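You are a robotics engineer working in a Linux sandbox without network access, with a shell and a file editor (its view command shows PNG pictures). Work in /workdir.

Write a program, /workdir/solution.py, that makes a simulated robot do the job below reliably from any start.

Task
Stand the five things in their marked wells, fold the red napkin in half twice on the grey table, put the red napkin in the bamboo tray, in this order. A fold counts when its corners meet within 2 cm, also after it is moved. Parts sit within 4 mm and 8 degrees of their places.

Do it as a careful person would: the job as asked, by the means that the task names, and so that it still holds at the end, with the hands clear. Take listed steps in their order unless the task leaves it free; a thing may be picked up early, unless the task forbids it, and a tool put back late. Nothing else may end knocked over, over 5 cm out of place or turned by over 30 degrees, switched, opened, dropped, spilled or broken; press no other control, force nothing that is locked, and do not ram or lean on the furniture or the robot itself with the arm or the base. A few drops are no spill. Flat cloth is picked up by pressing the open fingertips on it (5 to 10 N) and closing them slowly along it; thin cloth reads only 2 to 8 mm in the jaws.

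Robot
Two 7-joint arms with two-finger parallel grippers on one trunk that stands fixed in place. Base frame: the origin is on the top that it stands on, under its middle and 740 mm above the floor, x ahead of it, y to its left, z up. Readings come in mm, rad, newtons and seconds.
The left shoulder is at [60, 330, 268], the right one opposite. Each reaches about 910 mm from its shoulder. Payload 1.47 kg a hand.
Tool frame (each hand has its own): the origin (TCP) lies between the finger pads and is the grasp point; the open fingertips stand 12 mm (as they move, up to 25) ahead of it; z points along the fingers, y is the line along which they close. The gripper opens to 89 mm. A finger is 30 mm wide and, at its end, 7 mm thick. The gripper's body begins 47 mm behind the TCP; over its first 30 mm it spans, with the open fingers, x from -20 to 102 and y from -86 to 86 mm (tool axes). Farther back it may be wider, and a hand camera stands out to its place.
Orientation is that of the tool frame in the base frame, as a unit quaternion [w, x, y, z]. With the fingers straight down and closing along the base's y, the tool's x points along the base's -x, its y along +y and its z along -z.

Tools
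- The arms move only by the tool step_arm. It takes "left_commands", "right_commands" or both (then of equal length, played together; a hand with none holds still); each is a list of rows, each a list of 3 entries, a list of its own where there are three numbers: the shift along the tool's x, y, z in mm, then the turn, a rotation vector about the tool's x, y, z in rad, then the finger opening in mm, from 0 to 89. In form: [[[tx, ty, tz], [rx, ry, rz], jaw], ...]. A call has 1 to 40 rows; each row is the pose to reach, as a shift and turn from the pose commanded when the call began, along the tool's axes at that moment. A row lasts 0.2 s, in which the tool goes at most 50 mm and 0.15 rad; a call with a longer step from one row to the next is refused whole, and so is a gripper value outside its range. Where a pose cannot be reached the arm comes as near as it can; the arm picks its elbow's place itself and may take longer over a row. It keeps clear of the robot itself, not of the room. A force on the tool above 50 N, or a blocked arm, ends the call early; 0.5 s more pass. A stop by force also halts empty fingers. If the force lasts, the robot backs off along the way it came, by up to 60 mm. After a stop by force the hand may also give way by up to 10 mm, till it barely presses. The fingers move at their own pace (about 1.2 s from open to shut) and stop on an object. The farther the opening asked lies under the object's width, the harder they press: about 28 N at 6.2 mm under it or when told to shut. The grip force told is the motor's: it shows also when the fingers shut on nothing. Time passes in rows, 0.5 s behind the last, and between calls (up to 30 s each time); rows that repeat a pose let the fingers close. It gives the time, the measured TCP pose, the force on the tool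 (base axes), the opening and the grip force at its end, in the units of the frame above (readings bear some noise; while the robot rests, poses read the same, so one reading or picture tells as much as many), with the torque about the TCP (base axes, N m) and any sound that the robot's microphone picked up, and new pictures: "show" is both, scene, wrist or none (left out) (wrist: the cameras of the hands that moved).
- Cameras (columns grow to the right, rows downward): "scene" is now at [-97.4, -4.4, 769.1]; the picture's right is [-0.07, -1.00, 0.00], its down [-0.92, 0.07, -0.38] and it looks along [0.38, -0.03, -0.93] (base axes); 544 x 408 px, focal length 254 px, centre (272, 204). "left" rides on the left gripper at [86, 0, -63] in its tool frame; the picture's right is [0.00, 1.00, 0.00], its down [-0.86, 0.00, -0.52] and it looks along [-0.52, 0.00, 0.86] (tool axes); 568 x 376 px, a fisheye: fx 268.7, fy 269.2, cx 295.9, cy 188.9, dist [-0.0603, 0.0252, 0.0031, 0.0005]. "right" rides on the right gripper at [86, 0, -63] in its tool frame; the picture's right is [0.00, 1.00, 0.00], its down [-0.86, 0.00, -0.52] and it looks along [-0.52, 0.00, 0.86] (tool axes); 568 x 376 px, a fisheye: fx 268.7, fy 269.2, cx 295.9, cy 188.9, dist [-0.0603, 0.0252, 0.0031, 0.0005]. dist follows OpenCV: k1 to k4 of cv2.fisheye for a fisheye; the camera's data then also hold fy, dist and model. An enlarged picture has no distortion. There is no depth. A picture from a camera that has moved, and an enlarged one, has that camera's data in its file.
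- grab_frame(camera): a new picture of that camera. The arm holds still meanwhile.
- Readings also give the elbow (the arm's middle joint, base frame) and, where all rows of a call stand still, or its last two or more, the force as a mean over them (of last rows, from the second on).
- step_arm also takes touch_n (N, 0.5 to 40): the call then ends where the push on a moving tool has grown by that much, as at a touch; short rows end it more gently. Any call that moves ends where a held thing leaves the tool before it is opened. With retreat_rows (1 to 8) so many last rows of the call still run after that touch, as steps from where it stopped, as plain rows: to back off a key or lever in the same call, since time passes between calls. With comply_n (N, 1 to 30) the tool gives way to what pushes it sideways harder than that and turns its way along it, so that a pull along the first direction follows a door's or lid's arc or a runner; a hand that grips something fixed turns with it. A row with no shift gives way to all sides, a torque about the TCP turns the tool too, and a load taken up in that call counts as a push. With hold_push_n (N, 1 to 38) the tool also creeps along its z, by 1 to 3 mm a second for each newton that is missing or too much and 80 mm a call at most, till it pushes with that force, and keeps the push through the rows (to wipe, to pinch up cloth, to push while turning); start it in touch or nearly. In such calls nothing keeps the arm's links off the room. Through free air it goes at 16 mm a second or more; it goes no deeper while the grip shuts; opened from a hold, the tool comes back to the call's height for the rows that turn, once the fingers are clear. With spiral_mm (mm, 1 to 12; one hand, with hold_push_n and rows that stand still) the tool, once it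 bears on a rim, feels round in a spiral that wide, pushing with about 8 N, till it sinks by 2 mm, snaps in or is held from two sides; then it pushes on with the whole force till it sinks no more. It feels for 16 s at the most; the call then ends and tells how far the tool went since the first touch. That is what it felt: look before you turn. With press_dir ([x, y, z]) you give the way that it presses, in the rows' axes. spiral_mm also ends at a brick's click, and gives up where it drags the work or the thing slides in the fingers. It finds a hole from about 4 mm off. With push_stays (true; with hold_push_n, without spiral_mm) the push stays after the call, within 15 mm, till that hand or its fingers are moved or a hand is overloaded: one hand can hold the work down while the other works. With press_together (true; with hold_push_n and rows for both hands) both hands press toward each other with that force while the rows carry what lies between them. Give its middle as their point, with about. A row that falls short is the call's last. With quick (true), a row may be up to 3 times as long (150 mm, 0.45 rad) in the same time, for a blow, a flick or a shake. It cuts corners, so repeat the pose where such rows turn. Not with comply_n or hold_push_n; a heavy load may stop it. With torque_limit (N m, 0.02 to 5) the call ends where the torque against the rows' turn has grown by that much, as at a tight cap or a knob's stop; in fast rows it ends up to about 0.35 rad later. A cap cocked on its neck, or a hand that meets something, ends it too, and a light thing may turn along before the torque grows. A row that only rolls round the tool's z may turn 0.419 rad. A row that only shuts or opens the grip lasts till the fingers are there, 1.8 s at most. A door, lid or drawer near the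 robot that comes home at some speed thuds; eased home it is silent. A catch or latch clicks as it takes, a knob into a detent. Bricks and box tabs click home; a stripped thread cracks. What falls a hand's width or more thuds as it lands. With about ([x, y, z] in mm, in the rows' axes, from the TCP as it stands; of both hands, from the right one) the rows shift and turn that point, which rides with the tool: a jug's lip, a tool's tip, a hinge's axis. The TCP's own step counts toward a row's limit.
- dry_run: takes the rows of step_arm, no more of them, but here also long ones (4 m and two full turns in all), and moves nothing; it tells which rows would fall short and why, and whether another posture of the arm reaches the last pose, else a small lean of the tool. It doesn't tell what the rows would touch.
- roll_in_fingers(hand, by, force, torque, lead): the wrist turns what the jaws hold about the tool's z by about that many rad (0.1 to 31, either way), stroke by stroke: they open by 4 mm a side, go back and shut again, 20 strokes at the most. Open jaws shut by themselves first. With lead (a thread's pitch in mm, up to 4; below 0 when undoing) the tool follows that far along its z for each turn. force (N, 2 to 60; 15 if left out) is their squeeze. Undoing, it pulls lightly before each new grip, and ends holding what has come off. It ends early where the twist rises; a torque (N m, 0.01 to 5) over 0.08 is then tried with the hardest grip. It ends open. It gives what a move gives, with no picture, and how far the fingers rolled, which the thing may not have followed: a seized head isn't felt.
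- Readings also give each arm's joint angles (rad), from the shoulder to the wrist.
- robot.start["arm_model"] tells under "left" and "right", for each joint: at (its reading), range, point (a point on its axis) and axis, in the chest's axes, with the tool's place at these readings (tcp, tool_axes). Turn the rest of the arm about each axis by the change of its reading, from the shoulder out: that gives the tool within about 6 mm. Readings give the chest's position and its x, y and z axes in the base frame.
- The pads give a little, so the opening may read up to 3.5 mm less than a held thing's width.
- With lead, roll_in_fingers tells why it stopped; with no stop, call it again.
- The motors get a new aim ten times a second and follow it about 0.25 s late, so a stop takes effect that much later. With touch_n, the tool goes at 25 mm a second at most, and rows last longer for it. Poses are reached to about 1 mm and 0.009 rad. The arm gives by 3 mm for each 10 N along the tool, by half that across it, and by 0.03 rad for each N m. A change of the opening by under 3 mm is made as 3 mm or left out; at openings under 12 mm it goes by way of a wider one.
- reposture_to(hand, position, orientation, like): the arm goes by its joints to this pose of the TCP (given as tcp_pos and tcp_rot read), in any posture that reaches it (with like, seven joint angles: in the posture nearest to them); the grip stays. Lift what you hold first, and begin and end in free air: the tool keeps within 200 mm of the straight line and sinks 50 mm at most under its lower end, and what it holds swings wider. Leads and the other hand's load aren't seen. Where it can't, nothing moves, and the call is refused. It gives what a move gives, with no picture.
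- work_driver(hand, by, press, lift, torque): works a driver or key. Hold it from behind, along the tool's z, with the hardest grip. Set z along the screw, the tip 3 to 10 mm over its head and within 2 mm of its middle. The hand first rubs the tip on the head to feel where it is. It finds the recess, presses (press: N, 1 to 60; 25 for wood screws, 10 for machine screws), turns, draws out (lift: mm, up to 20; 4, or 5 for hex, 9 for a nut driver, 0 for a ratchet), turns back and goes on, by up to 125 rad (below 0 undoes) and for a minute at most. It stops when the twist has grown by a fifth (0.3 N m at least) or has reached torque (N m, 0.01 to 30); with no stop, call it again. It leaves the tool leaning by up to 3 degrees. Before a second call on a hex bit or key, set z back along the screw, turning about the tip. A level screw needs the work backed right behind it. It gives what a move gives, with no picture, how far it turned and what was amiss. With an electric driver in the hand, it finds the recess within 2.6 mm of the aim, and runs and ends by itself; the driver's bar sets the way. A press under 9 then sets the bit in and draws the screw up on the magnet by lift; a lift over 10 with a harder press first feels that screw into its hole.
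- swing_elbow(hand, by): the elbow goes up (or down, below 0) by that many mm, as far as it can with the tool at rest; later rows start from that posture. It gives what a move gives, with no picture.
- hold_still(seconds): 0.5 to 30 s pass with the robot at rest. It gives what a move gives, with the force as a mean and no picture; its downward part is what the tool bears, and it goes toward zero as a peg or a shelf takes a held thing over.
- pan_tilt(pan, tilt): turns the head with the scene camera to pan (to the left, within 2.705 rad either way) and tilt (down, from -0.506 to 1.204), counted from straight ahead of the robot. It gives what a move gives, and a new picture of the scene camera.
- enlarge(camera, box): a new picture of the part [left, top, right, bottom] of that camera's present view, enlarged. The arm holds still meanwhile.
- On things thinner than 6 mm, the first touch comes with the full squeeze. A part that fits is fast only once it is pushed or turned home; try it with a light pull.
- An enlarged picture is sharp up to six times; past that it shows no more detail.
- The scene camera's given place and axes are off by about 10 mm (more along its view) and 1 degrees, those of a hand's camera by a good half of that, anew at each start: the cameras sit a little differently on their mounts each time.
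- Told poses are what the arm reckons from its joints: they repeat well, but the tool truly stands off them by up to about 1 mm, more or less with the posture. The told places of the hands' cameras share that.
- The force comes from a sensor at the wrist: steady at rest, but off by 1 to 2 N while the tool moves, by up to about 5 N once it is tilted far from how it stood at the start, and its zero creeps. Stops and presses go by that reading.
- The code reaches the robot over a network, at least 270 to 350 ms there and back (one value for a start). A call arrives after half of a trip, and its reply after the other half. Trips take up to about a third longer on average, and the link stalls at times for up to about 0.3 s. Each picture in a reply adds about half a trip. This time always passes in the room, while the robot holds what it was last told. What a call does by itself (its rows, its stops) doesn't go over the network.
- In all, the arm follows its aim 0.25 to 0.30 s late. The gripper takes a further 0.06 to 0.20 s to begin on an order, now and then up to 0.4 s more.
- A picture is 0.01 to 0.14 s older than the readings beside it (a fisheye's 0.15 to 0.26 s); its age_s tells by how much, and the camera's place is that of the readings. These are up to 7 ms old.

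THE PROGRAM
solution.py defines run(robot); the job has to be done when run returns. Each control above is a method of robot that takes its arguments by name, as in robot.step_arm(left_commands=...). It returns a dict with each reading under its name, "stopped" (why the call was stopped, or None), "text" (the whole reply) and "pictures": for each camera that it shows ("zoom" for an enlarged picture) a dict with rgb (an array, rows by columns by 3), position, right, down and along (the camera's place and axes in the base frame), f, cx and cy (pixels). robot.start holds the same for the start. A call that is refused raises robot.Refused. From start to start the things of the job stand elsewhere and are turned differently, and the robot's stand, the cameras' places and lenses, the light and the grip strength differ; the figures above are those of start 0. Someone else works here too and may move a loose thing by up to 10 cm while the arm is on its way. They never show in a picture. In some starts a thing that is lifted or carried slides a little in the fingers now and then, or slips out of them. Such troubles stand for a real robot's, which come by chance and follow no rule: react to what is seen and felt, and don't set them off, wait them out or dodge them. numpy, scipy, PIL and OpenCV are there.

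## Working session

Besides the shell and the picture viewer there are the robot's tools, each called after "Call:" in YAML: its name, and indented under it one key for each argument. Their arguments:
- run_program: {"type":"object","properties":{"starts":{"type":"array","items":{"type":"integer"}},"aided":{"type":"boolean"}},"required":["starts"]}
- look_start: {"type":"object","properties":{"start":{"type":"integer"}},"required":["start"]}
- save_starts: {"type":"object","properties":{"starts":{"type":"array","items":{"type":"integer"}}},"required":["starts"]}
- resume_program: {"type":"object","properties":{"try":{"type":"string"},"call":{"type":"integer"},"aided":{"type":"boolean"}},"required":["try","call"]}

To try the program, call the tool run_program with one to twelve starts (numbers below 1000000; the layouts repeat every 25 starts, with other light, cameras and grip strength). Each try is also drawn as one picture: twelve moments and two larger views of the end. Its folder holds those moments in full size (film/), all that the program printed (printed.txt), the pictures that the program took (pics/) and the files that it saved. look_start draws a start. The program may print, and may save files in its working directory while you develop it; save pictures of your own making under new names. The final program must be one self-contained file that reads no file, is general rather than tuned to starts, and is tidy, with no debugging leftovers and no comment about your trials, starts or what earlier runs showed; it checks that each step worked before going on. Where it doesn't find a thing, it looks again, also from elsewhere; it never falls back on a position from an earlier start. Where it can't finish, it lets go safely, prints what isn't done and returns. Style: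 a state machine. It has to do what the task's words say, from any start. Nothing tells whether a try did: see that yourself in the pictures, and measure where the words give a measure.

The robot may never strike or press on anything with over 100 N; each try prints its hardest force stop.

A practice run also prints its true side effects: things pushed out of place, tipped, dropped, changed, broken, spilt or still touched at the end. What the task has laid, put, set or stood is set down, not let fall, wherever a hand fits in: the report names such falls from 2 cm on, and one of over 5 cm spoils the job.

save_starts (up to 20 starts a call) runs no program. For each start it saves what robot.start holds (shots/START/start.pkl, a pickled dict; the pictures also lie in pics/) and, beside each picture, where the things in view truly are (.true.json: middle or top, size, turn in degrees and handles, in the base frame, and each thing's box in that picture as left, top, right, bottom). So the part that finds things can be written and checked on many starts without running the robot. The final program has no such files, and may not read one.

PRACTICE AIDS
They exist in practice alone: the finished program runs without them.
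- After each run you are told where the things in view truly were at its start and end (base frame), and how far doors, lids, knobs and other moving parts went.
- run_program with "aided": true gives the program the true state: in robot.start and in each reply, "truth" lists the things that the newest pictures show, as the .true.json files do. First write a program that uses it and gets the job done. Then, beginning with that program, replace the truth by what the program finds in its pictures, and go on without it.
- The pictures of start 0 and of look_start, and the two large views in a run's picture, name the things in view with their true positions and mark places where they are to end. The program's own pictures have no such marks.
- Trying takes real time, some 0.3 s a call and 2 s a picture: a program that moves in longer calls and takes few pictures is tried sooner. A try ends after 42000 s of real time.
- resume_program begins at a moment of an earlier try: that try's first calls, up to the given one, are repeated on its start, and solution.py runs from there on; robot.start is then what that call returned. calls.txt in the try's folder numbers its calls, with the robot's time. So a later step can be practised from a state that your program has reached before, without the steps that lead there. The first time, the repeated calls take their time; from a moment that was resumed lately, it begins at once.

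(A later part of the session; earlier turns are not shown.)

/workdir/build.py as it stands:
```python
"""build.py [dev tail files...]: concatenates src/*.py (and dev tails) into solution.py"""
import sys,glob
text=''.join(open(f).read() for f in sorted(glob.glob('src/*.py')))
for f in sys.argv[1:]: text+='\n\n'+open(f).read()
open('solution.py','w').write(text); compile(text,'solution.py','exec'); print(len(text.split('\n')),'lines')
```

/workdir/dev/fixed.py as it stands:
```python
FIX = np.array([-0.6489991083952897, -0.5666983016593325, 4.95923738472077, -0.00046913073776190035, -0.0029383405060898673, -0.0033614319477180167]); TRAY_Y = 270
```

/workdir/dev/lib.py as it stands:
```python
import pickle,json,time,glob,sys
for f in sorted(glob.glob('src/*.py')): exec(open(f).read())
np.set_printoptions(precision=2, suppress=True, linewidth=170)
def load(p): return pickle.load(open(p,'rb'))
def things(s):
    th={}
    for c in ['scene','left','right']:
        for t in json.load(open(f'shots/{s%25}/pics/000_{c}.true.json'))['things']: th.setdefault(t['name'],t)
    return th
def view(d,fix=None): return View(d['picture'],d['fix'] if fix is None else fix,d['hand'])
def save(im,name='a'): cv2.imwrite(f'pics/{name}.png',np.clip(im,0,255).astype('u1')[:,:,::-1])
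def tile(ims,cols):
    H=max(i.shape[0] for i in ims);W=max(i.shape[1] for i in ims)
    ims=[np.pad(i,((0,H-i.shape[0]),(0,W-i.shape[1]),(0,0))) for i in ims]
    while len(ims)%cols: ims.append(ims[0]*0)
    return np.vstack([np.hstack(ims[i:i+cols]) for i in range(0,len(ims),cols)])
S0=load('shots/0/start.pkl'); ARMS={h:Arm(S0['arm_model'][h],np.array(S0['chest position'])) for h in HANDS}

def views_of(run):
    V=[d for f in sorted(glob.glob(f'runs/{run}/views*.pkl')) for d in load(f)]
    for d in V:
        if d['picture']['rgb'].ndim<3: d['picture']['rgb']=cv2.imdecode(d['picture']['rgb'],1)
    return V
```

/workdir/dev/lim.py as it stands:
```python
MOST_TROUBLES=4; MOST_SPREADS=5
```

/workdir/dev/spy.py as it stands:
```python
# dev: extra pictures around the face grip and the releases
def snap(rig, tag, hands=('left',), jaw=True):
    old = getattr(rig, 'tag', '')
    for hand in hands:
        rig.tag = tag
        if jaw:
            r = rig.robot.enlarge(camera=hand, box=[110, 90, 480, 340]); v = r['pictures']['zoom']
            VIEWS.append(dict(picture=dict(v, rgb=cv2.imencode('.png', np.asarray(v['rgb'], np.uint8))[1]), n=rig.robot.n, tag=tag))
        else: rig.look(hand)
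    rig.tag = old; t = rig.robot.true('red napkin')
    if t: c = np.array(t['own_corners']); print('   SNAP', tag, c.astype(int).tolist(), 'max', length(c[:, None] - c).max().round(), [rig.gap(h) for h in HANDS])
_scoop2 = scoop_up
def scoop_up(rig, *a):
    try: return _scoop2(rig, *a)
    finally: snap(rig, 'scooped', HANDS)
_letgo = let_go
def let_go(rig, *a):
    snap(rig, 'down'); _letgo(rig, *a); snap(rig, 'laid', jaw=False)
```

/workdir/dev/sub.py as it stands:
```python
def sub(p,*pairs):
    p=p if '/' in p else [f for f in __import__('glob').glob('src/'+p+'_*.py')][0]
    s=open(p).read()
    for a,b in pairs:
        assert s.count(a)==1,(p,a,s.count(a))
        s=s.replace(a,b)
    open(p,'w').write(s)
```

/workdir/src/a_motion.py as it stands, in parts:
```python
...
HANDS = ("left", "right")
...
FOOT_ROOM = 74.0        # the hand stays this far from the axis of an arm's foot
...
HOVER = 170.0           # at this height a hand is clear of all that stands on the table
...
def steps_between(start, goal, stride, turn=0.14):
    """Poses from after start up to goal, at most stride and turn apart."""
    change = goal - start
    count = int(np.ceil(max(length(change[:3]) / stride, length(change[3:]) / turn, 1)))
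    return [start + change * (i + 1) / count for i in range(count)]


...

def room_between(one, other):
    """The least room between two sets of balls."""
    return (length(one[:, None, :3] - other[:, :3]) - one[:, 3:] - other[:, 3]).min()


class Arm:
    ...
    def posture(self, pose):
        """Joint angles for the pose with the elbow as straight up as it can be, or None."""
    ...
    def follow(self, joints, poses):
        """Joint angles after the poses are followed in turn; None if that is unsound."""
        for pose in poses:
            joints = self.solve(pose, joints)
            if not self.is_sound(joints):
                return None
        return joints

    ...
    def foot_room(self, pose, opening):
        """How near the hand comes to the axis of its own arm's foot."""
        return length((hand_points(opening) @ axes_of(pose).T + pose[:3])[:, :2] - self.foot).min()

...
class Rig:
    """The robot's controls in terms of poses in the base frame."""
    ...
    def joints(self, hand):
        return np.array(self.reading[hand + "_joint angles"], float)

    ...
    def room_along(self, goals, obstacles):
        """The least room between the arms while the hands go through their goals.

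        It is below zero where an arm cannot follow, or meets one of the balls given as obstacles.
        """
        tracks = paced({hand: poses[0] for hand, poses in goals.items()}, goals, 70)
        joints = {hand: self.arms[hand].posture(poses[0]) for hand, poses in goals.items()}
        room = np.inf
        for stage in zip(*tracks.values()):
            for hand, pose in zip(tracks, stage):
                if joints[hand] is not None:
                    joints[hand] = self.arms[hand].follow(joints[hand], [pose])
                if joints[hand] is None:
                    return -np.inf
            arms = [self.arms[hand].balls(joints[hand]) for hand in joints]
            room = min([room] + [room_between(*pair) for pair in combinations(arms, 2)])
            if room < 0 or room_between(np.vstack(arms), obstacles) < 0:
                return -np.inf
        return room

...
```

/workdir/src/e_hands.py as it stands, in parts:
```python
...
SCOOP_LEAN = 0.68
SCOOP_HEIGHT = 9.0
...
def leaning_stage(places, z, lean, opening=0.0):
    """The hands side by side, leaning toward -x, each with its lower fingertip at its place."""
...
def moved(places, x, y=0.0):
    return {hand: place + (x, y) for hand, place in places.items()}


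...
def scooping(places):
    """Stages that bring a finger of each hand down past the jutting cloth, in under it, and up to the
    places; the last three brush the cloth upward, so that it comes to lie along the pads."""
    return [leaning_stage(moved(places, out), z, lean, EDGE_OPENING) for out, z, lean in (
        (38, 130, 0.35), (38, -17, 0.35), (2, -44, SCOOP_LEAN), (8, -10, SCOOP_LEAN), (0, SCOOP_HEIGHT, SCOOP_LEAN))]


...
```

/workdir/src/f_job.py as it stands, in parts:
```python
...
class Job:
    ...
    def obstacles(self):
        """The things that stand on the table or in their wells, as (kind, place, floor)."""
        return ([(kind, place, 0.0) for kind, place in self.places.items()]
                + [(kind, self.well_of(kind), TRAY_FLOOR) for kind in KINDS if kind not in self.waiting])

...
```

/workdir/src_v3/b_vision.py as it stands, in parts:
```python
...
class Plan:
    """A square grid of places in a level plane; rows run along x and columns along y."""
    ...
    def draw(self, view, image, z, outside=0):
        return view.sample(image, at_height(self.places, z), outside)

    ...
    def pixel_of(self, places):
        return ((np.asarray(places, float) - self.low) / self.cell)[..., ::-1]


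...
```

View /workdir/runs/058_start23/film.png

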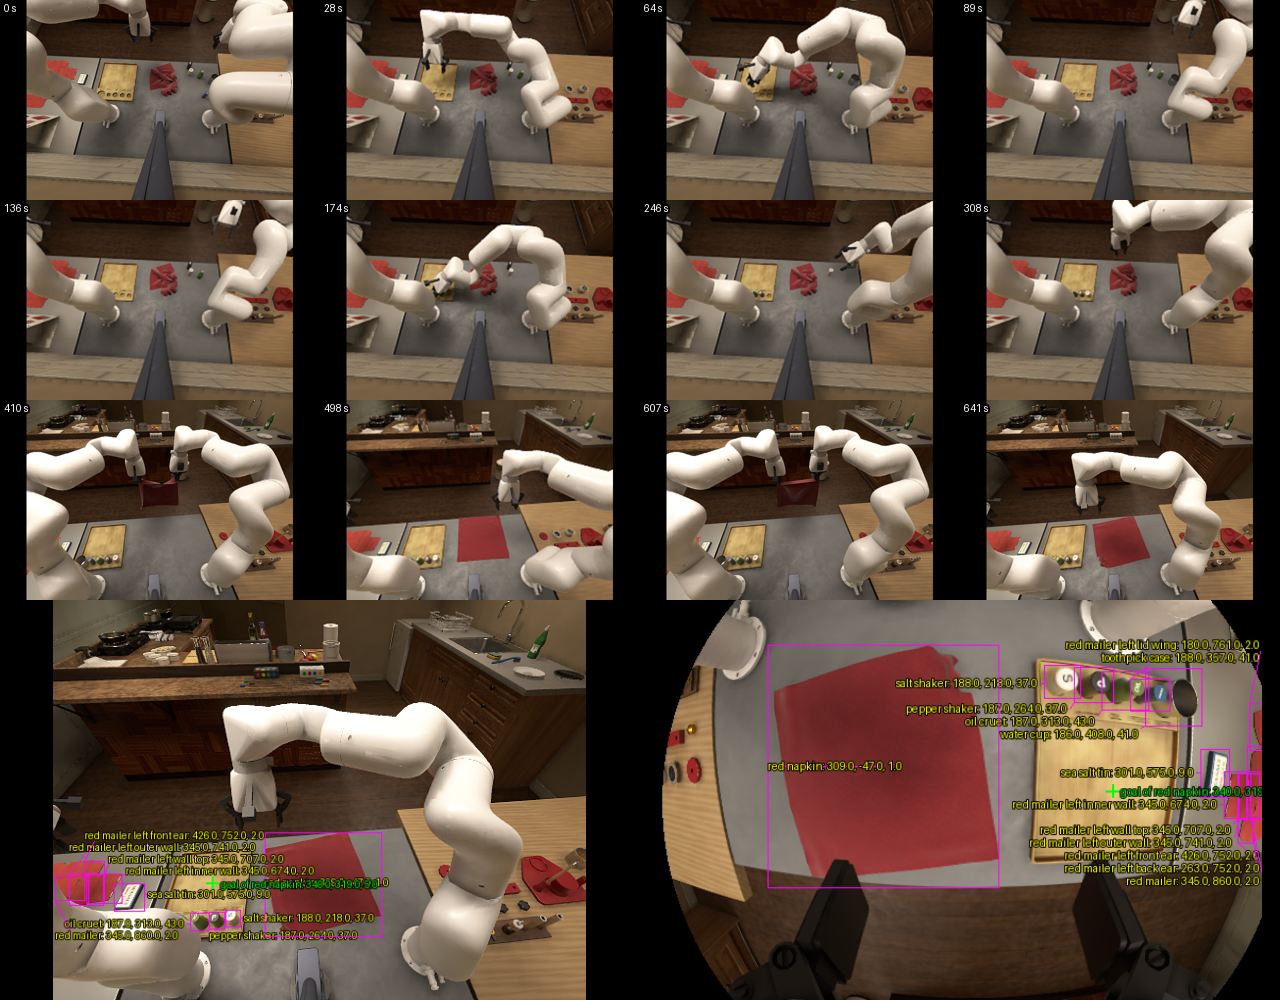

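```bash
cd /workdir && python3 - <<'EOF'
exec(open('dev/lib.py').read())
V=views_of('058_start23'); P=Plan((-150,-450),(250,450),1.0); ims=[]
for d in V:
    if d.get('tag')=='survey_napkin' and 'hand' in d and len(ims)<3:
        v=view(d); im=np.ascontiguousarray(np.clip(P.draw(v,v.rgb,0.0)[::-1,::-1]*1.25,0,255)); px=lambda p:tuple(int(a) for a in (np.array(im.shape[1::-1])-1-P.pixel_of(np.array(p[:2],float))))
        for x in (0,50,100): cv2.line(im,px((x,-100)),px((x,100)),(0,255,0),1)
        for y in (-50,0,50): cv2.circle(im,px((0,y)),3,(255,255,0),-1)
        ims.append(im)
save(tile(ims,1))
EOF
```

```text
(no output)
```

View /workdir/pics/a.png

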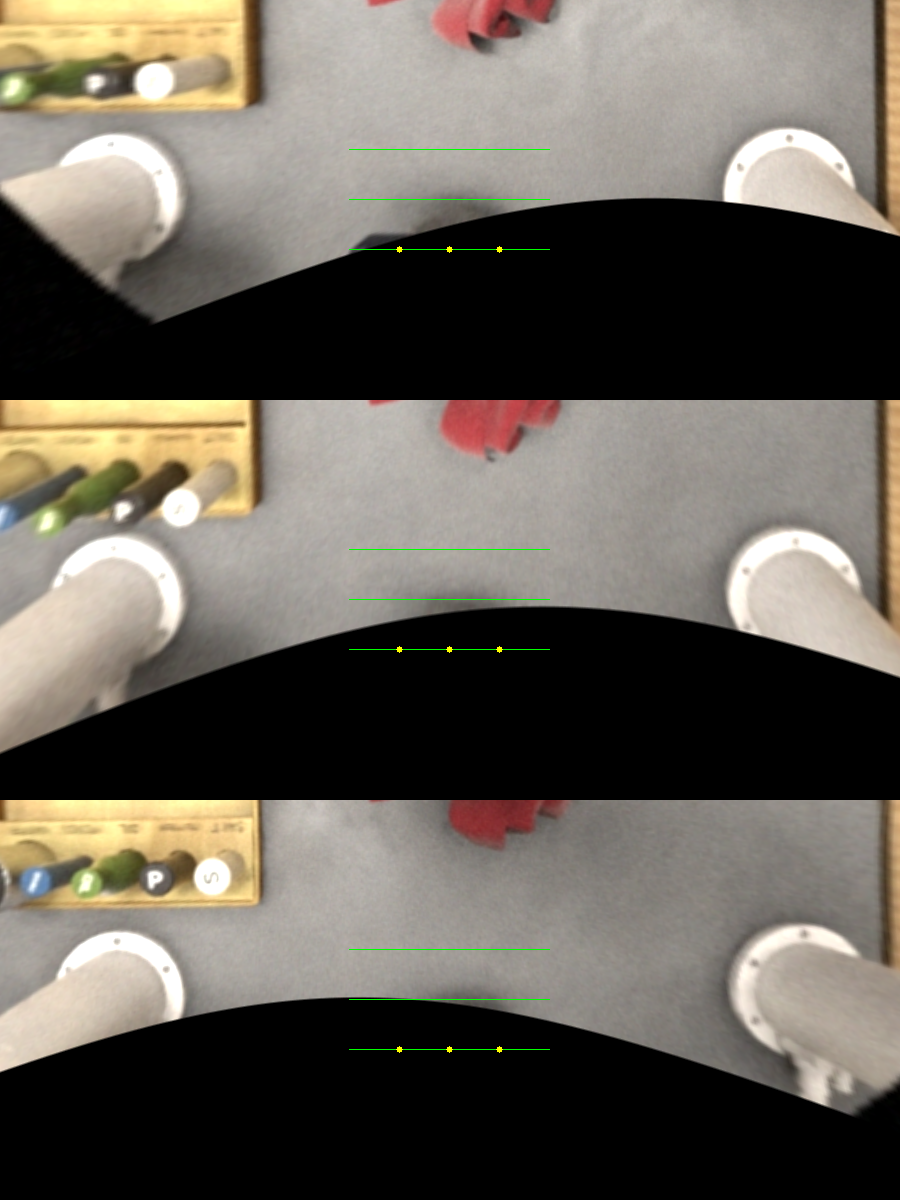

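```bash
cd /workdir && python3 - <<'EOF'
exec(open('dev/sub.py').read())
sub('a',("""                if joints[hand] is None:
                    return -np.inf
""","""                if joints[hand] is None or self.arms[hand].foot_room(pose, 44) < FOOT_ROOM:
                    return -np.inf
"""),
("""            if room < 0 or room_between(np.vstack(arms), obstacles) < 0:""","""            if room < 0 or room_between(np.vstack(arms), np.vstack([obstacles, MAST_BALLS])) < 0:"""),
("""

def room_between(one, other):""","""MAST_BALLS = np.array([[-15, 0, z, 50] for z in (30, 100, 170)])    # the same for the head's mast


def room_between(one, other):"""),
("""        It is below zero where an arm cannot follow, or meets one of the balls given as obstacles.""",
"""        It is below zero where an arm cannot follow, or meets the robot or a ball given as an obstacle."""))
EOF
sed -n 125,135p src/a_motion.py; python3 dev/t22.py pics/surv057.pkl "d['k']<3" | sed 's/np.float64//g' | grep -v " 0 yR"; python3 - <<'EOF'
exec(open('/workdir/dev/lib.py').read())
# reach of the let-go after a scoop
for ym in (-45,10,-34):
  places={h:np.array([503.6,ym+o]) for h,o in zip(HANDS,(66.5,-66.5))}
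  shares=np.linspace(0,1,7)[1:]; lean=SCOOP_LEAN; z=SCOOP_HEIGHT
  st=scooping(places)+[leaning_stage(places,z,lean,0)]+[leaning_stage(moved(places,s*30),z,lean,28*s) for s in shares]+[leaning_stage(moved(places,34.5),z+20,lean,28),leaning_stage(moved(places,30),75,lean,28),leaning_stage(places,HOVER,0.2,28)]
  for h in HANDS:
    j=ARMS[h].posture(st[0][h]); out=[]
    for a,b in zip(st,st[1:]):
        j=None if j is None else ARMS[h].follow(j,steps_between(a[h],b[h],30)); out.append('N' if j is None else f'{j[3]:.2f}')
    print(ym,h,out, [round(float(s[h][5]),2) for s in st[5:]])
EOF
```

```text
def paced(starts, goals, stride):
    """Straight tracks of equal length that bring each hand through its goals, all in step."""
    tracks = {hand: [starts[hand]] for hand in goals}
    for stage in zip(*goals.values()):
        count = max(len(steps_between(track[-1], goal, stride)) for track, goal in zip(tracks.values(), stage))
        for track, goal in zip(tracks.values(), stage):
            track += list(np.linspace(track[-1], goal, count + 1)[1:])
    return {hand: track[1:] for hand, track in tracks.items()}


t1 1 edgeF way 3.1 [(2.9), (0.0)] [12] apart 221 246 0.3s
t1 2 yR way -1.6 [(0.2), (0.1)] [15] apart 172 233 0.4s
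11 1 edgeF way 3.1 [(6.3), (0.0)] [6] apart 221 246 0.1s
11 2 yR way -1.6 [(0.6), (4.6)] [] apart 138 217 0.4s
13 1 edgeF way 3.1 [(0.0), (0.2)] [16] apart 222 247 0.2s
13 2 yR way 1.6 [(6.1), (6.1)] [] apart 138 191 1.0s
t2 1 edgeF way 3.1 [(6.1), (0.0)] [14] apart 209 234 0.3s
t2 2 yR way -1.6 [(6.1), (0.4)] [] apart 175 247 0.6s
t3 1 edgeF way 3.1 [(0.2), (0.0)] [12] apart 212 237 0.2s
t3 2 edgeF way 3.1 [(0.0), (0.1)] [15] apart 217 242 0.2s
t4 1 one way 1.6 [(3.4)] [] apart 0 0 2.0s
t4 2 one way 1.6 [(3.5)] [] apart 0 0 1.6s
t5 1 edgeF way 3.1 [(6.2), (0.2)] [8] apart 222 247 0.2s
t5 2 yR way -1.6 [(3.6), (1.5)] [] apart 157 252 0.6s
t6 1 edgeF way 3.1 [(6.3), (0.0)] [8] apart 223 248 0.2s
t6 2 edgeF way 3.1 [(4.9), (5.0)] [22] apart 212 237 0.2s
t7 1 edgeF way 3.1 [(0.1), (0.2)] [11] apart 222 247 0.3s
t7 2 yR way 1.6 [(4.7), (4.6)] [19] apart 191 243 2.1s
t8 1 yR way 1.6 [(3.5), (4.1)] [15] apart 182 243 1.7s
t8 2 yR way -1.6 [(1.4), (1.5)] [] apart 157 221 0.5s
-45 left ['1.55', '1.34', '1.33', '1.31', '1.37', '1.37', '1.37', '1.37', '1.36', '1.36', '1.36', '1.36', '1.32', '1.63'] [0.51, 0.5, 0.49, 0.48, 0.47, 0.46, 0.46, 0.44, 0.46, 0.2]
-45 right ['1.76', '1.43', '1.41', '1.46', '1.35', '1.35', '1.34', '1.34', '1.34', '1.33', '1.33', '1.32', '1.29', '1.83'] [-0.63, -0.62, -0.61, -0.6, -0.59, -0.58, -0.57, -0.56, -0.58, -0.2]
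10 left ['1.69', '1.35', '1.33', '1.38', '1.36', '1.35', '1.35', '1.35', '1.35', '1.34', '1.34', '1.33', '1.30', '1.76'] [0.59, 0.58, 0.57, 0.56, 0.55, 0.54, 0.53, 0.52, 0.54, 0.2]
10 right ['1.64', '1.32', '1.31', '1.32', '1.36', '1.36', '1.36', '1.35', '1.35', '1.35', '1.35', '1.34', '1.31', '1.72'] [-0.56, -0.55, -0.54, -0.53, -0.52, -0.51, -0.5, -0.49, -0.51, -0.2]
-34 left ['1.58', '1.34', '1.32', '1.30', '1.37', '1.37', '1.36', '1.36', '1.36', '1.36', '1.36', '1.35', '1.32', '1.66'] [0.52, 0.51, 0.51, 0.5, 0.49, 0.48, 0.47, 0.46, 0.48, 0.2]
-34 right ['1.74', '1.41', '1.39', '1.44', '1.35', '1.35', '1.34', '1.34', '1.34', '1.34', '1.33', '1.33', '1.29', '1.81'] [-0.62, -0.61, -0.6, -0.59, -0.58, -0.57, -0.56, -0.55, -0.57, -0.2]
```

```bash
cd /workdir && echo "MOST_TROUBLES=4; MOST_SPREADS=7" > dev/lim.py && python3 - <<'EOF'
s=open('dev/spy.py').read()
s=s.replace('''_scoop2 = scoop_up
''','''_play = Rig.play
def _play2(self, tracks, jaws=None, **o):
    if jaws and len(tracks) == 2 and np.ndim(jaws['left']) and len(jaws['left']) == 14 and jaws['left'][0] > 70: snap(self, 'before', HANDS)
    return _play(self, tracks, jaws, **o)
Rig.play = _play2
_scoop2 = scoop_up
''')
open('dev/spy.py','w').write(s)
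EOF
cp -r src src_v4; python3 build.py dev/log.py dev/fixed.py dev/trace.py dev/spy.py dev/lim.py
```

```text
2100 lines
```

Call:
run_program:
  starts: [35,36,37,38,39,40,41,42,43,44,45,46]
  aided: true

```text
start 35: the program ran to its end; ended at 644 s after 399 calls; force stops 0; side effects: none; picture: runs/060_start35/film.png
truly, at the start (base frame, mm): salt shaker middle [304.0, -366.0, 32.0], turned -12.0 degrees; pepper shaker middle [410.0, -281.0, 32.0], turned -41.0 degrees; oil cruet middle [424.0, -378.0, 38.0], turned 56.0 degrees; toothpick case middle [142.0, -229.0, 36.0], turned -60.0 degrees; water cup middle [306.0, -287.0, 36.0], turned 63.0 degrees; red napkin middle [272.0, -54.0, 18.0], its own corners [[254.0, -73.0, 1.0], [199.0, -16.0, 1.0], [258.0, 69.0, 1.0], [338.0, -150.0, 1.0]], 31% lying open; grey table top [153.0, -15.0, 0.0], turned -90.0 degrees; taste tray top [341.0, 270.0, 5.0], turned 90.0 degrees; hand grip middle [285.0, -560.0, 6.0], turned 90.0 degrees; bamboo tray middle [301.0, 270.0, 10.0], turned 90.0 degrees; seed catcher middle [285.0, -655.0, 10.0], turned 90.0 degrees; cap nut middle [195.0, -555.0, 9.0], turned -90.0 degrees; juice cup middle [285.0, -745.0, 20.0], turned 90.0 degrees
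truly, at the end (base frame, mm): salt shaker middle [188.0, 170.0, 37.0], turned 20.0 degrees; pepper shaker middle [188.0, 217.0, 37.0], turned -26.0 degrees; oil cruet middle [188.0, 264.0, 43.0], turned 95.0 degrees; toothpick case middle [188.0, 309.0, 41.0], turned -95.0 degrees; water cup middle [215.0, -279.0, 28.0], turned 86.0 degrees; red napkin middle [272.0, -54.0, 18.0], its own corners [[254.0, -73.0, 1.0], [199.0, -16.0, 1.0], [258.0, 69.0, 1.0], [338.0, -150.0, 1.0]], 31% lying open; grey table top [153.0, -15.0, 0.0], turned -90.0 degrees; taste tray top [340.0, 270.0, 5.0], turned 90.0 degrees; red mailer left inner wall middle [345.0, 624.0, 2.0], turned to 0.0 degrees (shut 90.0, open 0.0); red mailer left wall top middle [345.0, 657.0, 2.0], turned to 0.0 degrees (shut 90.0, open 0.0); red mailer left outer wall middle [345.0, 691.0, 2.0], turned to -0.0 degrees (shut 90.0, open 0.0); red mailer left front ear middle [426.0, 702.0, 2.0], turned to -0.0 degrees (shut 90.0, open 0.0); sea salt tin middle [301.0, 525.0, 9.0], turned 176.0 degrees; red mailer middle [345.0, 810.0, 2.0], turned 90.0 degrees; red mailer front wall middle [427.0, 810.0, 2.0], turned to 0.0 degrees (shut 90.0, open 0.0); cap nut middle [195.0, -555.0, 9.0], turned -90.0 degrees
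truly, parts that move: red mailer left inner wall turns from 90 (shut) to 0 (open) degrees: 0 at the start, 0 to 0 on the way, 0 at the end; red mailer left wall top turns from 90 (shut) to 0 (open) degrees: 0 at the start, 0 to 0 on the way, 0 at the end; red mailer left outer wall turns from 90 (shut) to 0 (open) degrees: -0 at the start, -0 to -0 on the way, -0 at the end; red mailer left front ear turns from 90 (shut) to 0 (open) degrees: -0 at the start, -0 to -0 on the way, -0 at the end; red mailer front wall turns from 90 (shut) to 0 (open) degrees: 0 at the start, 0 to 0 on the way, 0 at the end; red mailer left lid wing turns from 90 (shut) to 0 (open) degrees: 0 at the start, 0 to 0 on the way, 0 at the end; red mailer lid turns from 90 (shut) to 0 (open) degrees: -0 at the start, -0 to -0 on the way, -0 at the end; red mailer left back ear turns from 90 (shut) to 0 (open) degrees: 0 at the start, 0 to 0 on the way, 0 at the end

start 36: the program ran to its end; ended at 1335 s after 593 calls; force stops 0; side effects: none; picture: runs/060_start36/film.png
truly, at the start (base frame, mm): salt shaker middle [318.0, -351.0, 32.0], turned 96.0 degrees; pepper shaker middle [449.0, -274.0, 32.0], turned 166.0 degrees; oil cruet middle [257.0, -265.0, 38.0], turned 100.0 degrees; toothpick case middle [442.0, -344.0, 36.0], turned -108.0 degrees; water cup middle [212.0, -386.0, 36.0], turned 164.0 degrees; red napkin middle [261.0, -110.0, 19.0], its own corners [[250.0, -168.0, 1.0], [146.0, -79.0, 30.0], [213.0, 8.0, 1.0], [392.0, -174.0, 4.0]], 33% lying open; grey table top [153.0, -65.0, 0.0], turned -90.0 degrees; taste tray top [340.0, 220.0, 5.0], turned 90.0 degrees; hand grip middle [286.0, -610.0, 6.0], turned 90.0 degrees; seed catcher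 middle [285.0, -705.0, 10.0], turned 90.0 degrees; cap nut middle [195.0, -605.0, 9.0], turned -90.0 degrees; crossbar middle [205.0, -735.0, 9.0], turned 90.0 degrees; juice cup middle [285.0, -795.0, 20.0], turned 90.0 degrees; bamboo tray middle [300.0, 220.0, 10.0], turned 90.0 degrees; star nut middle [148.0, -725.0, 9.0], turned -90.0 degrees; press spindle middle [85.0, -700.0, 49.0], turned 90.0 degrees
truly, at the end (base frame, mm): salt shaker middle [190.0, 117.0, 37.0], turned 131.0 degrees; pepper shaker middle [189.0, 163.0, 37.0], turned -171.0 degrees; oil cruet middle [189.0, 211.0, 43.0], turned 114.0 degrees; toothpick case middle [188.0, 256.0, 41.0], turned -74.0 degrees; water cup middle [189.0, 308.0, 41.0], turned -143.0 degrees; red napkin middle [244.0, -100.0, 2.0], its own corners [[318.0, -271.0, 2.0], [317.0, -268.0, 1.0], [323.0, 64.0, 1.0], [304.0, 41.0, 24.0]], 50% lying open; grey table top [153.0, -65.0, 0.0], turned -90.0 degrees; taste tray top [341.0, 218.0, 5.0], turned 90.0 degrees; red mailer left outer wall middle [344.0, 641.0, 2.0], turned to -0.0 degrees (shut 90.0, open 0.0); red mailer left wall top middle [344.0, 607.0, 2.0], turned to 0.0 degrees (shut 90.0, open 0.0); red mailer left front ear middle [426.0, 652.0, 2.0], turned to -0.0 degrees (shut 90.0, open 0.0); red mailer left inner wall middle [344.0, 574.0, 2.0], turned to 0.0 degrees (shut 90.0, open 0.0); red mailer left back ear middle [263.0, 652.0, 2.0], turned to 0.0 degrees (shut 90.0, open 0.0); red mailer middle [344.0, 760.0, 2.0], turned 90.0 degrees; red mailer front wall middle [427.0, 760.0, 2.0], turned to 0.0 degrees (shut 90.0, open 0.0); red mailer back wall middle [261.0, 760.0, 2.0], turned to -0.0 degrees (shut 90.0, open 0.0)
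truly, parts that move: red mailer left outer wall turns from 90 (shut) to 0 (open) degrees: -0 at the start, -0 to -0 on the way, -0 at the end; red mailer left wall top turns from 90 (shut) to 0 (open) degrees: 0 at the start, 0 to 0 on the way, 0 at the end; red mailer left front ear turns from 90 (shut) to 0 (open) degrees: -0 at the start, -0 to -0 on the way, -0 at the end; red mailer left inner wall turns from 90 (shut) to 0 (open) degrees: 0 at the start, 0 to 0 on the way, 0 at the end; red mailer front wall turns from 90 (shut) to 0 (open) degrees: 0 at the start, 0 to 0 on the way, 0 at the end; red mailer left back ear turns from 90 (shut) to 0 (open) degrees: 0 at the start, 0 to 0 on the way, 0 at the end; red mailer back wall turns from 90 (shut) to 0 (open) degrees: -0 at the start, -0 to -0 on the way, -0 at the end; red mailer lid turns from 90 (shut) to 0 (open) degrees: -0 at the start, -0 to -0 on the way, -0 at the end

start 37: the program ran to its end; ended at 864 s after 371 calls; force stops 0; side effects: none; picture: runs/060_start37/film.png
truly, at the start (base frame, mm): salt shaker middle [178.0, -387.0, 32.0], turned 91.0 degrees; pepper shaker middle [429.0, -420.0, 32.0], turned 105.0 degrees; oil cruet middle [419.0, -341.0, 38.0], turned 148.0 degrees; toothpick case middle [453.0, -173.0, 36.0], turned 109.0 degrees; water cup middle [236.0, -294.0, 36.0], turned -24.0 degrees; red napkin middle [295.0, -65.0, 15.0], its own corners [[273.0, -86.0, 1.0], [205.0, -13.0, 8.0], [288.0, 46.0, 1.0], [377.0, -157.0, 1.0]], 30% lying open; grey table top [154.0, -15.0, 0.0], turned -90.0 degrees; taste tray top [340.0, 270.0, 5.0], turned 90.0 degrees; hand grip middle [286.0, -560.0, 6.0], turned 90.0 degrees; cap nut middle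 [196.0, -555.0, 9.0], turned -90.0 degrees; seed catcher middle [285.0, -655.0, 10.0], turned 90.0 degrees; bamboo tray middle [300.0, 270.0, 10.0], turned 90.0 degrees
truly, at the end (base frame, mm): salt shaker middle [188.0, 169.0, 37.0], turned 140.0 degrees; pepper shaker middle [188.0, 216.0, 37.0], turned 150.0 degrees; oil cruet middle [187.0, 264.0, 43.0], turned -115.0 degrees; toothpick case middle [188.0, 308.0, 41.0], turned 118.0 degrees; water cup middle [188.0, 360.0, 41.0], turned -4.0 degrees; red napkin middle [336.0, 254.0, 8.0], its own corners [[257.0, 332.0, 11.0], [258.0, 333.0, 6.0], [257.0, 334.0, 7.0], [256.0, 333.0, 10.0]], 26% lying open; grey table top [154.0, -15.0, 0.0], turned -90.0 degrees; taste tray top [340.0, 270.0, 5.0], turned 90.0 degrees; red mailer left inner wall middle [344.0, 624.0, 2.0], turned to 0.0 degrees (shut 90.0, open 0.0); red mailer left wall top middle [344.0, 657.0, 2.0], turned to 0.0 degrees (shut 90.0, open 0.0); red mailer left outer wall middle [344.0, 691.0, 2.0], turned to -0.0 degrees (shut 90.0, open 0.0); red mailer left front ear middle [426.0, 702.0, 2.0], turned to -0.0 degrees (shut 90.0, open 0.0); sea salt tin middle [301.0, 525.0, 9.0], turned 176.0 degrees; red mailer left back ear middle [263.0, 702.0, 2.0], turned to 0.0 degrees (shut 90.0, open 0.0); red mailer middle [344.0, 810.0, 2.0], turned 90.0 degrees; red mailer front wall middle [427.0, 810.0, 2.0], turned to 0.0 degrees (shut 90.0, open 0.0)
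truly, parts that move: red mailer left inner wall turns from 90 (shut) to 0 (open) degrees: 0 at the start, 0 to 0 on the way, 0 at the end; red mailer left wall top turns from 90 (shut) to 0 (open) degrees: 0 at the start, 0 to 0 on the way, 0 at the end; red mailer left outer wall turns from 90 (shut) to 0 (open) degrees: -0 at the start, -0 to -0 on the way, -0 at the end; red mailer left front ear turns from 90 (shut) to 0 (open) degrees: -0 at the start, -0 to -0 on the way, -0 at the end; red mailer left back ear turns from 90 (shut) to 0 (open) degrees: 0 at the start, 0 to 0 on the way, 0 at the end; red mailer front wall turns from 90 (shut) to 0 (open) degrees: 0 at the start, 0 to 0 on the way, 0 at the end

start 38: the program ran to its end; ended at 793 s after 354 calls; force stops 0; side effects: none; picture: runs/060_start38/film.png
truly, at the start (base frame, mm): salt shaker middle [341.0, -261.0, 32.0], turned -125.0 degrees; pepper shaker middle [218.0, -204.0, 32.0], turned -9.0 degrees; oil cruet middle [374.0, -450.0, 38.0], turned 9.0 degrees; toothpick case middle [188.0, -428.0, 36.0], turned 8.0 degrees; water cup middle [416.0, -346.0, 36.0], turned 105.0 degrees; red napkin middle [249.0, -69.0, 17.0], its own corners [[226.0, -95.0, 1.0], [147.0, -51.0, 20.0], [232.0, 50.0, 1.0], [335.0, -126.0, 1.0]], 31% lying open; grey table top [154.0, -15.0, 0.0], turned -90.0 degrees; taste tray top [340.0, 270.0, 5.0], turned 90.0 degrees; hand grip middle [286.0, -560.0, 6.0], turned 90.0 degrees; cap nut middle [196.0, -555.0, 9.0], turned -90.0 degrees; seed catcher middle [285.0, -655.0, 10.0], turned 90.0 degrees; crossbar middle [206.0, -685.0, 9.0], turned 90.0 degrees; juice cup middle [286.0, -745.0, 20.0], turned 90.0 degrees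; star nut middle [148.0, -675.0, 9.0], turned -90.0 degrees
truly, at the end (base frame, mm): salt shaker middle [189.0, 170.0, 37.0], turned -108.0 degrees; pepper shaker middle [188.0, 217.0, 37.0], turned -17.0 degrees; oil cruet middle [188.0, 264.0, 43.0], turned 61.0 degrees; toothpick case middle [188.0, 310.0, 41.0], turned 77.0 degrees; water cup middle [188.0, 360.0, 41.0], turned 139.0 degrees; red napkin middle [315.0, -60.0, 3.0], its own corners [[466.0, 59.0, 1.0], [491.0, -207.0, 3.0], [161.0, -231.0, 3.0], [171.0, 65.0, 11.0]], 87% lying open; grey table top [154.0, -15.0, 0.0], turned -90.0 degrees; taste tray top [340.0, 270.0, 5.0], turned 90.0 degrees; red mailer left inner wall middle [344.0, 624.0, 2.0], turned to 0.0 degrees (shut 90.0, open 0.0); red mailer left wall top middle [344.0, 657.0, 2.0], turned to 0.0 degrees (shut 90.0, open 0.0); red mailer left outer wall middle [344.0, 691.0, 2.0], turned to -0.0 degrees (shut 90.0, open 0.0); red mailer left front ear middle [426.0, 702.0, 2.0], turned to -0.0 degrees (shut 90.0, open 0.0); sea salt tin middle [301.0, 525.0, 9.0], turned 176.0 degrees; red mailer left back ear middle [263.0, 702.0, 2.0], turned to 0.0 degrees (shut 90.0, open 0.0); red mailer middle [344.0, 810.0, 2.0], turned 90.0 degrees; red mailer front wall middle [427.0, 810.0, 2.0], turned to 0.0 degrees (shut 90.0, open 0.0)
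truly, parts that move: red mailer left inner wall turns from 90 (shut) to 0 (open) degrees: 0 at the start, 0 to 0 on the way, 0 at the end; red mailer left wall top turns from 90 (shut) to 0 (open) degrees: 0 at the start, 0 to 0 on the way, 0 at the end; red mailer left outer wall turns from 90 (shut) to 0 (open) degrees: -0 at the start, -0 to -0 on the way, -0 at the end; red mailer left front ear turns from 90 (shut) to 0 (open) degrees: -0 at the start, -0 to -0 on the way, -0 at the end; red mailer front wall turns from 90 (shut) to 0 (open) degrees: 0 at the start, 0 to 0 on the way, 0 at the end; red mailer left lid wing turns from 90 (shut) to 0 (open) degrees: 0 at the start, 0 to 0 on the way, 0 at the end; red mailer left back ear turns from 90 (shut) to 0 (open) degrees: 0 at the start, 0 to 0 on the way, 0 at the end

start 39: the program ran to its end; ended at 847 s after 389 calls; force stops 0; side effects: none; picture: runs/060_start39/film.png
truly, at the start (base frame, mm): salt shaker middle [227.0, -360.0, 32.0], turned -15.0 degrees; pepper shaker middle [330.0, -342.0, 32.0], turned -91.0 degrees; oil cruet middle [410.0, -434.0, 38.0], turned 173.0 degrees; toothpick case middle [338.0, -393.0, 36.0], turned 178.0 degrees; water cup middle [231.0, -272.0, 36.0], turned -147.0 degrees; red napkin middle [250.0, -139.0, 19.0], its own corners [[218.0, -178.0, 1.0], [135.0, -112.0, 23.0], [194.0, -49.0, 1.0], [373.0, -194.0, 1.0]], 32% lying open; grey table top [154.0, -65.0, 0.0], turned -90.0 degrees; taste tray top [340.0, 220.0, 5.0], turned 90.0 degrees; hand grip middle [286.0, -610.0, 6.0], turned 90.0 degrees; cap nut middle [196.0, -605.0, 9.0], turned -90.0 degrees; seed catcher middle [285.0, -705.0, 10.0], turned 90.0 degrees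; bamboo tray middle [300.0, 220.0, 10.0], turned 90.0 degrees; crossbar middle [206.0, -735.0, 9.0], turned 90.0 degrees; juice cup middle [286.0, -795.0, 20.0], turned 90.0 degrees; washer middle [86.0, -601.0, 17.0], turned 90.0 degrees; press spindle middle [86.0, -700.0, 49.0], turned 90.0 degrees
truly, at the end (base frame, mm): salt shaker middle [189.0, 120.0, 37.0], turned 18.0 degrees; pepper shaker middle [188.0, 165.0, 37.0], turned -47.0 degrees; oil cruet middle [189.0, 213.0, 43.0], turned -139.0 degrees; toothpick case middle [189.0, 258.0, 41.0], turned -138.0 degrees; water cup middle [188.0, 309.0, 41.0], turned -138.0 degrees; red napkin middle [329.0, -120.0, 1.0], its own corners [[491.0, -290.0, 6.0], [159.0, -278.0, 2.0], [165.0, 53.0, 1.0], [483.0, 34.0, 12.0]], 98% lying open; grey table top [154.0, -65.0, 0.0], turned -90.0 degrees; taste tray top [340.0, 220.0, 5.0], turned 90.0 degrees; red mailer left outer wall middle [344.0, 641.0, 2.0], turned to -0.0 degrees (shut 90.0, open 0.0); red mailer left wall top middle [344.0, 607.0, 2.0], turned to 0.0 degrees (shut 90.0, open 0.0); red mailer left front ear middle [426.0, 652.0, 2.0], turned to -0.0 degrees (shut 90.0, open 0.0); red mailer left inner wall middle [344.0, 574.0, 2.0], turned to 0.0 degrees (shut 90.0, open 0.0); red mailer left back ear middle [263.0, 652.0, 2.0], turned to 0.0 degrees (shut 90.0, open 0.0); red mailer middle [344.0, 760.0, 2.0], turned 90.0 degrees; red mailer front wall middle [427.0, 760.0, 2.0], turned to 0.0 degrees (shut 90.0, open 0.0); red mailer back wall middle [261.0, 760.0, 2.0], turned to -0.0 degrees (shut 90.0, open 0.0)
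truly, parts that move: red mailer left front ear turns from 90 (shut) to 0 (open) degrees: -0 at the start, -0 to -0 on the way, -0 at the end; red mailer left inner wall turns from 90 (shut) to 0 (open) degrees: 0 at the start, 0 to 0 on the way, 0 at the end; red mailer left lid wing turns from 90 (shut) to 0 (open) degrees: 0 at the start, 0 to 0 on the way, 0 at the end; red mailer lid turns from 90 (shut) to 0 (open) degrees: -0 at the start, -0 to -0 on the way, -0 at the end; red mailer tuck flap turns from 90 (shut) to 0 (open) degrees: -0 at the start, -0 to -0 on the way, -0 at the end; red mailer left outer wall turns from 90 (shut) to 0 (open) degrees: -0 at the start, -0 to -0 on the way, -0 at the end; red mailer left wall top turns from 90 (shut) to 0 (open) degrees: 0 at the start, 0 to 0 on the way, 0 at the end; red mailer left back ear turns from 90 (shut) to 0 (open) degrees: 0 at the start, 0 to 0 on the way, 0 at the end

start 40: the program ran to its end; ended at 777 s after 362 calls; force stops 0; side effects: none; picture: runs/060_start40/film.png
truly, at the start (base frame, mm): salt shaker middle [447.0, -479.0, 32.0], turned 35.0 degrees; pepper shaker middle [285.0, -352.0, 32.0], turned -36.0 degrees; oil cruet middle [382.0, -396.0, 38.0], turned -89.0 degrees; toothpick case middle [430.0, -337.0, 36.0], turned 3.0 degrees; water cup middle [150.0, -222.0, 36.0], turned -63.0 degrees; red napkin middle [281.0, -102.0, 20.0], its own corners [[247.0, -151.0, 1.0], [180.0, -69.0, 16.0], [289.0, 33.0, 1.0], [349.0, -169.0, 1.0]], 31% lying open; grey table top [153.0, -65.0, 0.0], turned -90.0 degrees; taste tray top [341.0, 220.0, 5.0], turned 90.0 degrees; hand grip middle [285.0, -610.0, 6.0], turned 90.0 degrees; seed catcher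 middle [285.0, -705.0, 10.0], turned 90.0 degrees; cap nut middle [195.0, -605.0, 9.0], turned -90.0 degrees; bamboo tray middle [301.0, 220.0, 10.0], turned 90.0 degrees; juice cup middle [285.0, -795.0, 20.0], turned 90.0 degrees; crossbar middle [205.0, -735.0, 9.0], turned 90.0 degrees
truly, at the end (base frame, mm): salt shaker middle [194.0, 106.0, 37.0], turned 85.0 degrees; pepper shaker middle [196.0, 152.0, 37.0], turned -3.0 degrees; oil cruet middle [197.0, 200.0, 43.0], turned -30.0 degrees; toothpick case middle [197.0, 245.0, 41.0], turned -14.0 degrees; water cup middle [200.0, 296.0, 41.0], turned -99.0 degrees; red napkin middle [357.0, -215.0, 5.0], its own corners [[246.0, -307.0, 28.0], [469.0, -240.0, 8.0], [532.0, -113.0, -32.0], [229.0, -60.0, 18.0]], 64% lying open; grey table top [153.0, -65.0, 0.0], turned -90.0 degrees; taste tray top [349.0, 202.0, 5.0], turned 89.0 degrees; red mailer left outer wall middle [345.0, 641.0, 2.0], turned to -0.0 degrees (shut 90.0, open 0.0); red mailer left wall top middle [345.0, 607.0, 2.0], turned to 0.0 degrees (shut 90.0, open 0.0); red mailer left front ear middle [426.0, 652.0, 2.0], turned to -0.0 degrees (shut 90.0, open 0.0); red mailer left inner wall middle [345.0, 574.0, 2.0], turned to 0.0 degrees (shut 90.0, open 0.0); red mailer left back ear middle [263.0, 652.0, 2.0], turned to 0.0 degrees (shut 90.0, open 0.0); red mailer middle [345.0, 760.0, 2.0], turned 90.0 degrees; red mailer front wall middle [427.0, 760.0, 2.0], turned to 0.0 degrees (shut 90.0, open 0.0); red mailer back wall middle [261.0, 760.0, 2.0], turned to -0.0 degrees (shut 90.0, open 0.0)
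truly, parts that move: red mailer left outer wall turns from 90 (shut) to 0 (open) degrees: -0 at the start, -0 to -0 on the way, -0 at the end; red mailer left front ear turns from 90 (shut) to 0 (open) degrees: -0 at the start, -0 to -0 on the way, -0 at the end; red mailer left inner wall turns from 90 (shut) to 0 (open) degrees: 0 at the start, 0 to 0 on the way, 0 at the end; red mailer back wall turns from 90 (shut) to 0 (open) degrees: -0 at the start, -0 to -0 on the way, -0 at the end; red mailer left lid wing turns from 90 (shut) to 0 (open) degrees: 0 at the start, 0 to 0 on the way, 0 at the end; red mailer lid turns from 90 (shut) to 0 (open) degrees: -0 at the start, -0 to -0 on the way, -0 at the end; red mailer left wall top turns from 90 (shut) to 0 (open) degrees: 0 at the start, 0 to 0 on the way, 0 at the end; red mailer left back ear turns from 90 (shut) to 0 (open) degrees: 0 at the start, 0 to 0 on the way, 0 at the end

start 41: the program ran to its end; ended at 1251 s after 585 calls; force stops 0; side effects: none; picture: runs/060_start41/film.png
truly, at the start (base frame, mm): salt shaker middle [186.0, -168.0, 32.0], turned 30.0 degrees; pepper shaker middle [420.0, -393.0, 32.0], turned 86.0 degrees; oil cruet middle [346.0, -354.0, 38.0], turned 132.0 degrees; toothpick case middle [205.0, -378.0, 36.0], turned 76.0 degrees; water cup middle [375.0, -237.0, 36.0], turned 92.0 degrees; red napkin middle [321.0, -29.0, 20.0], its own corners [[302.0, -73.0, 1.0], [213.0, -13.0, 23.0], [289.0, 76.0, 1.0], [450.0, -89.0, 4.0]], 30% lying open; grey table top [154.0, -15.0, 0.0], turned -90.0 degrees; taste tray top [340.0, 270.0, 5.0], turned 90.0 degrees; hand grip middle [286.0, -560.0, 6.0], turned 90.0 degrees; seed catcher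 middle [285.0, -655.0, 10.0], turned 90.0 degrees; cap nut middle [196.0, -555.0, 9.0], turned -90.0 degrees; juice cup middle [286.0, -745.0, 20.0], turned 90.0 degrees; crossbar middle [206.0, -685.0, 9.0], turned 90.0 degrees; bamboo tray middle [300.0, 270.0, 10.0], turned 90.0 degrees
truly, at the end (base frame, mm): salt shaker middle [188.0, 170.0, 37.0], turned 15.0 degrees; pepper shaker middle [188.0, 216.0, 37.0], turned -49.0 degrees; oil cruet middle [187.0, 265.0, 43.0], turned 177.0 degrees; toothpick case middle [187.0, 310.0, 41.0], turned 128.0 degrees; water cup middle [187.0, 360.0, 41.0], turned 107.0 degrees; red napkin middle [325.0, -38.0, 8.0], its own corners [[308.0, 45.0, 1.0], [359.0, -114.0, 1.0], [330.0, -160.0, 1.0], [353.0, -52.0, 27.0]], 35% lying open; grey table top [154.0, -15.0, 0.0], turned -90.0 degrees; taste tray top [340.0, 270.0, 5.0], turned 90.0 degrees; red mailer left inner wall middle [344.0, 624.0, 2.0], turned to 0.0 degrees (shut 90.0, open 0.0); red mailer left wall top middle [344.0, 657.0, 2.0], turned to 0.0 degrees (shut 90.0, open 0.0); red mailer left outer wall middle [344.0, 691.0, 2.0], turned to -0.0 degrees (shut 90.0, open 0.0); red mailer left front ear middle [426.0, 702.0, 2.0], turned to -0.0 degrees (shut 90.0, open 0.0); sea salt tin middle [301.0, 525.0, 9.0], turned 176.0 degrees; red mailer left back ear middle [263.0, 702.0, 2.0], turned to 0.0 degrees (shut 90.0, open 0.0); red mailer middle [344.0, 810.0, 2.0], turned 90.0 degrees; red mailer front wall middle [427.0, 810.0, 2.0], turned to 0.0 degrees (shut 90.0, open 0.0)
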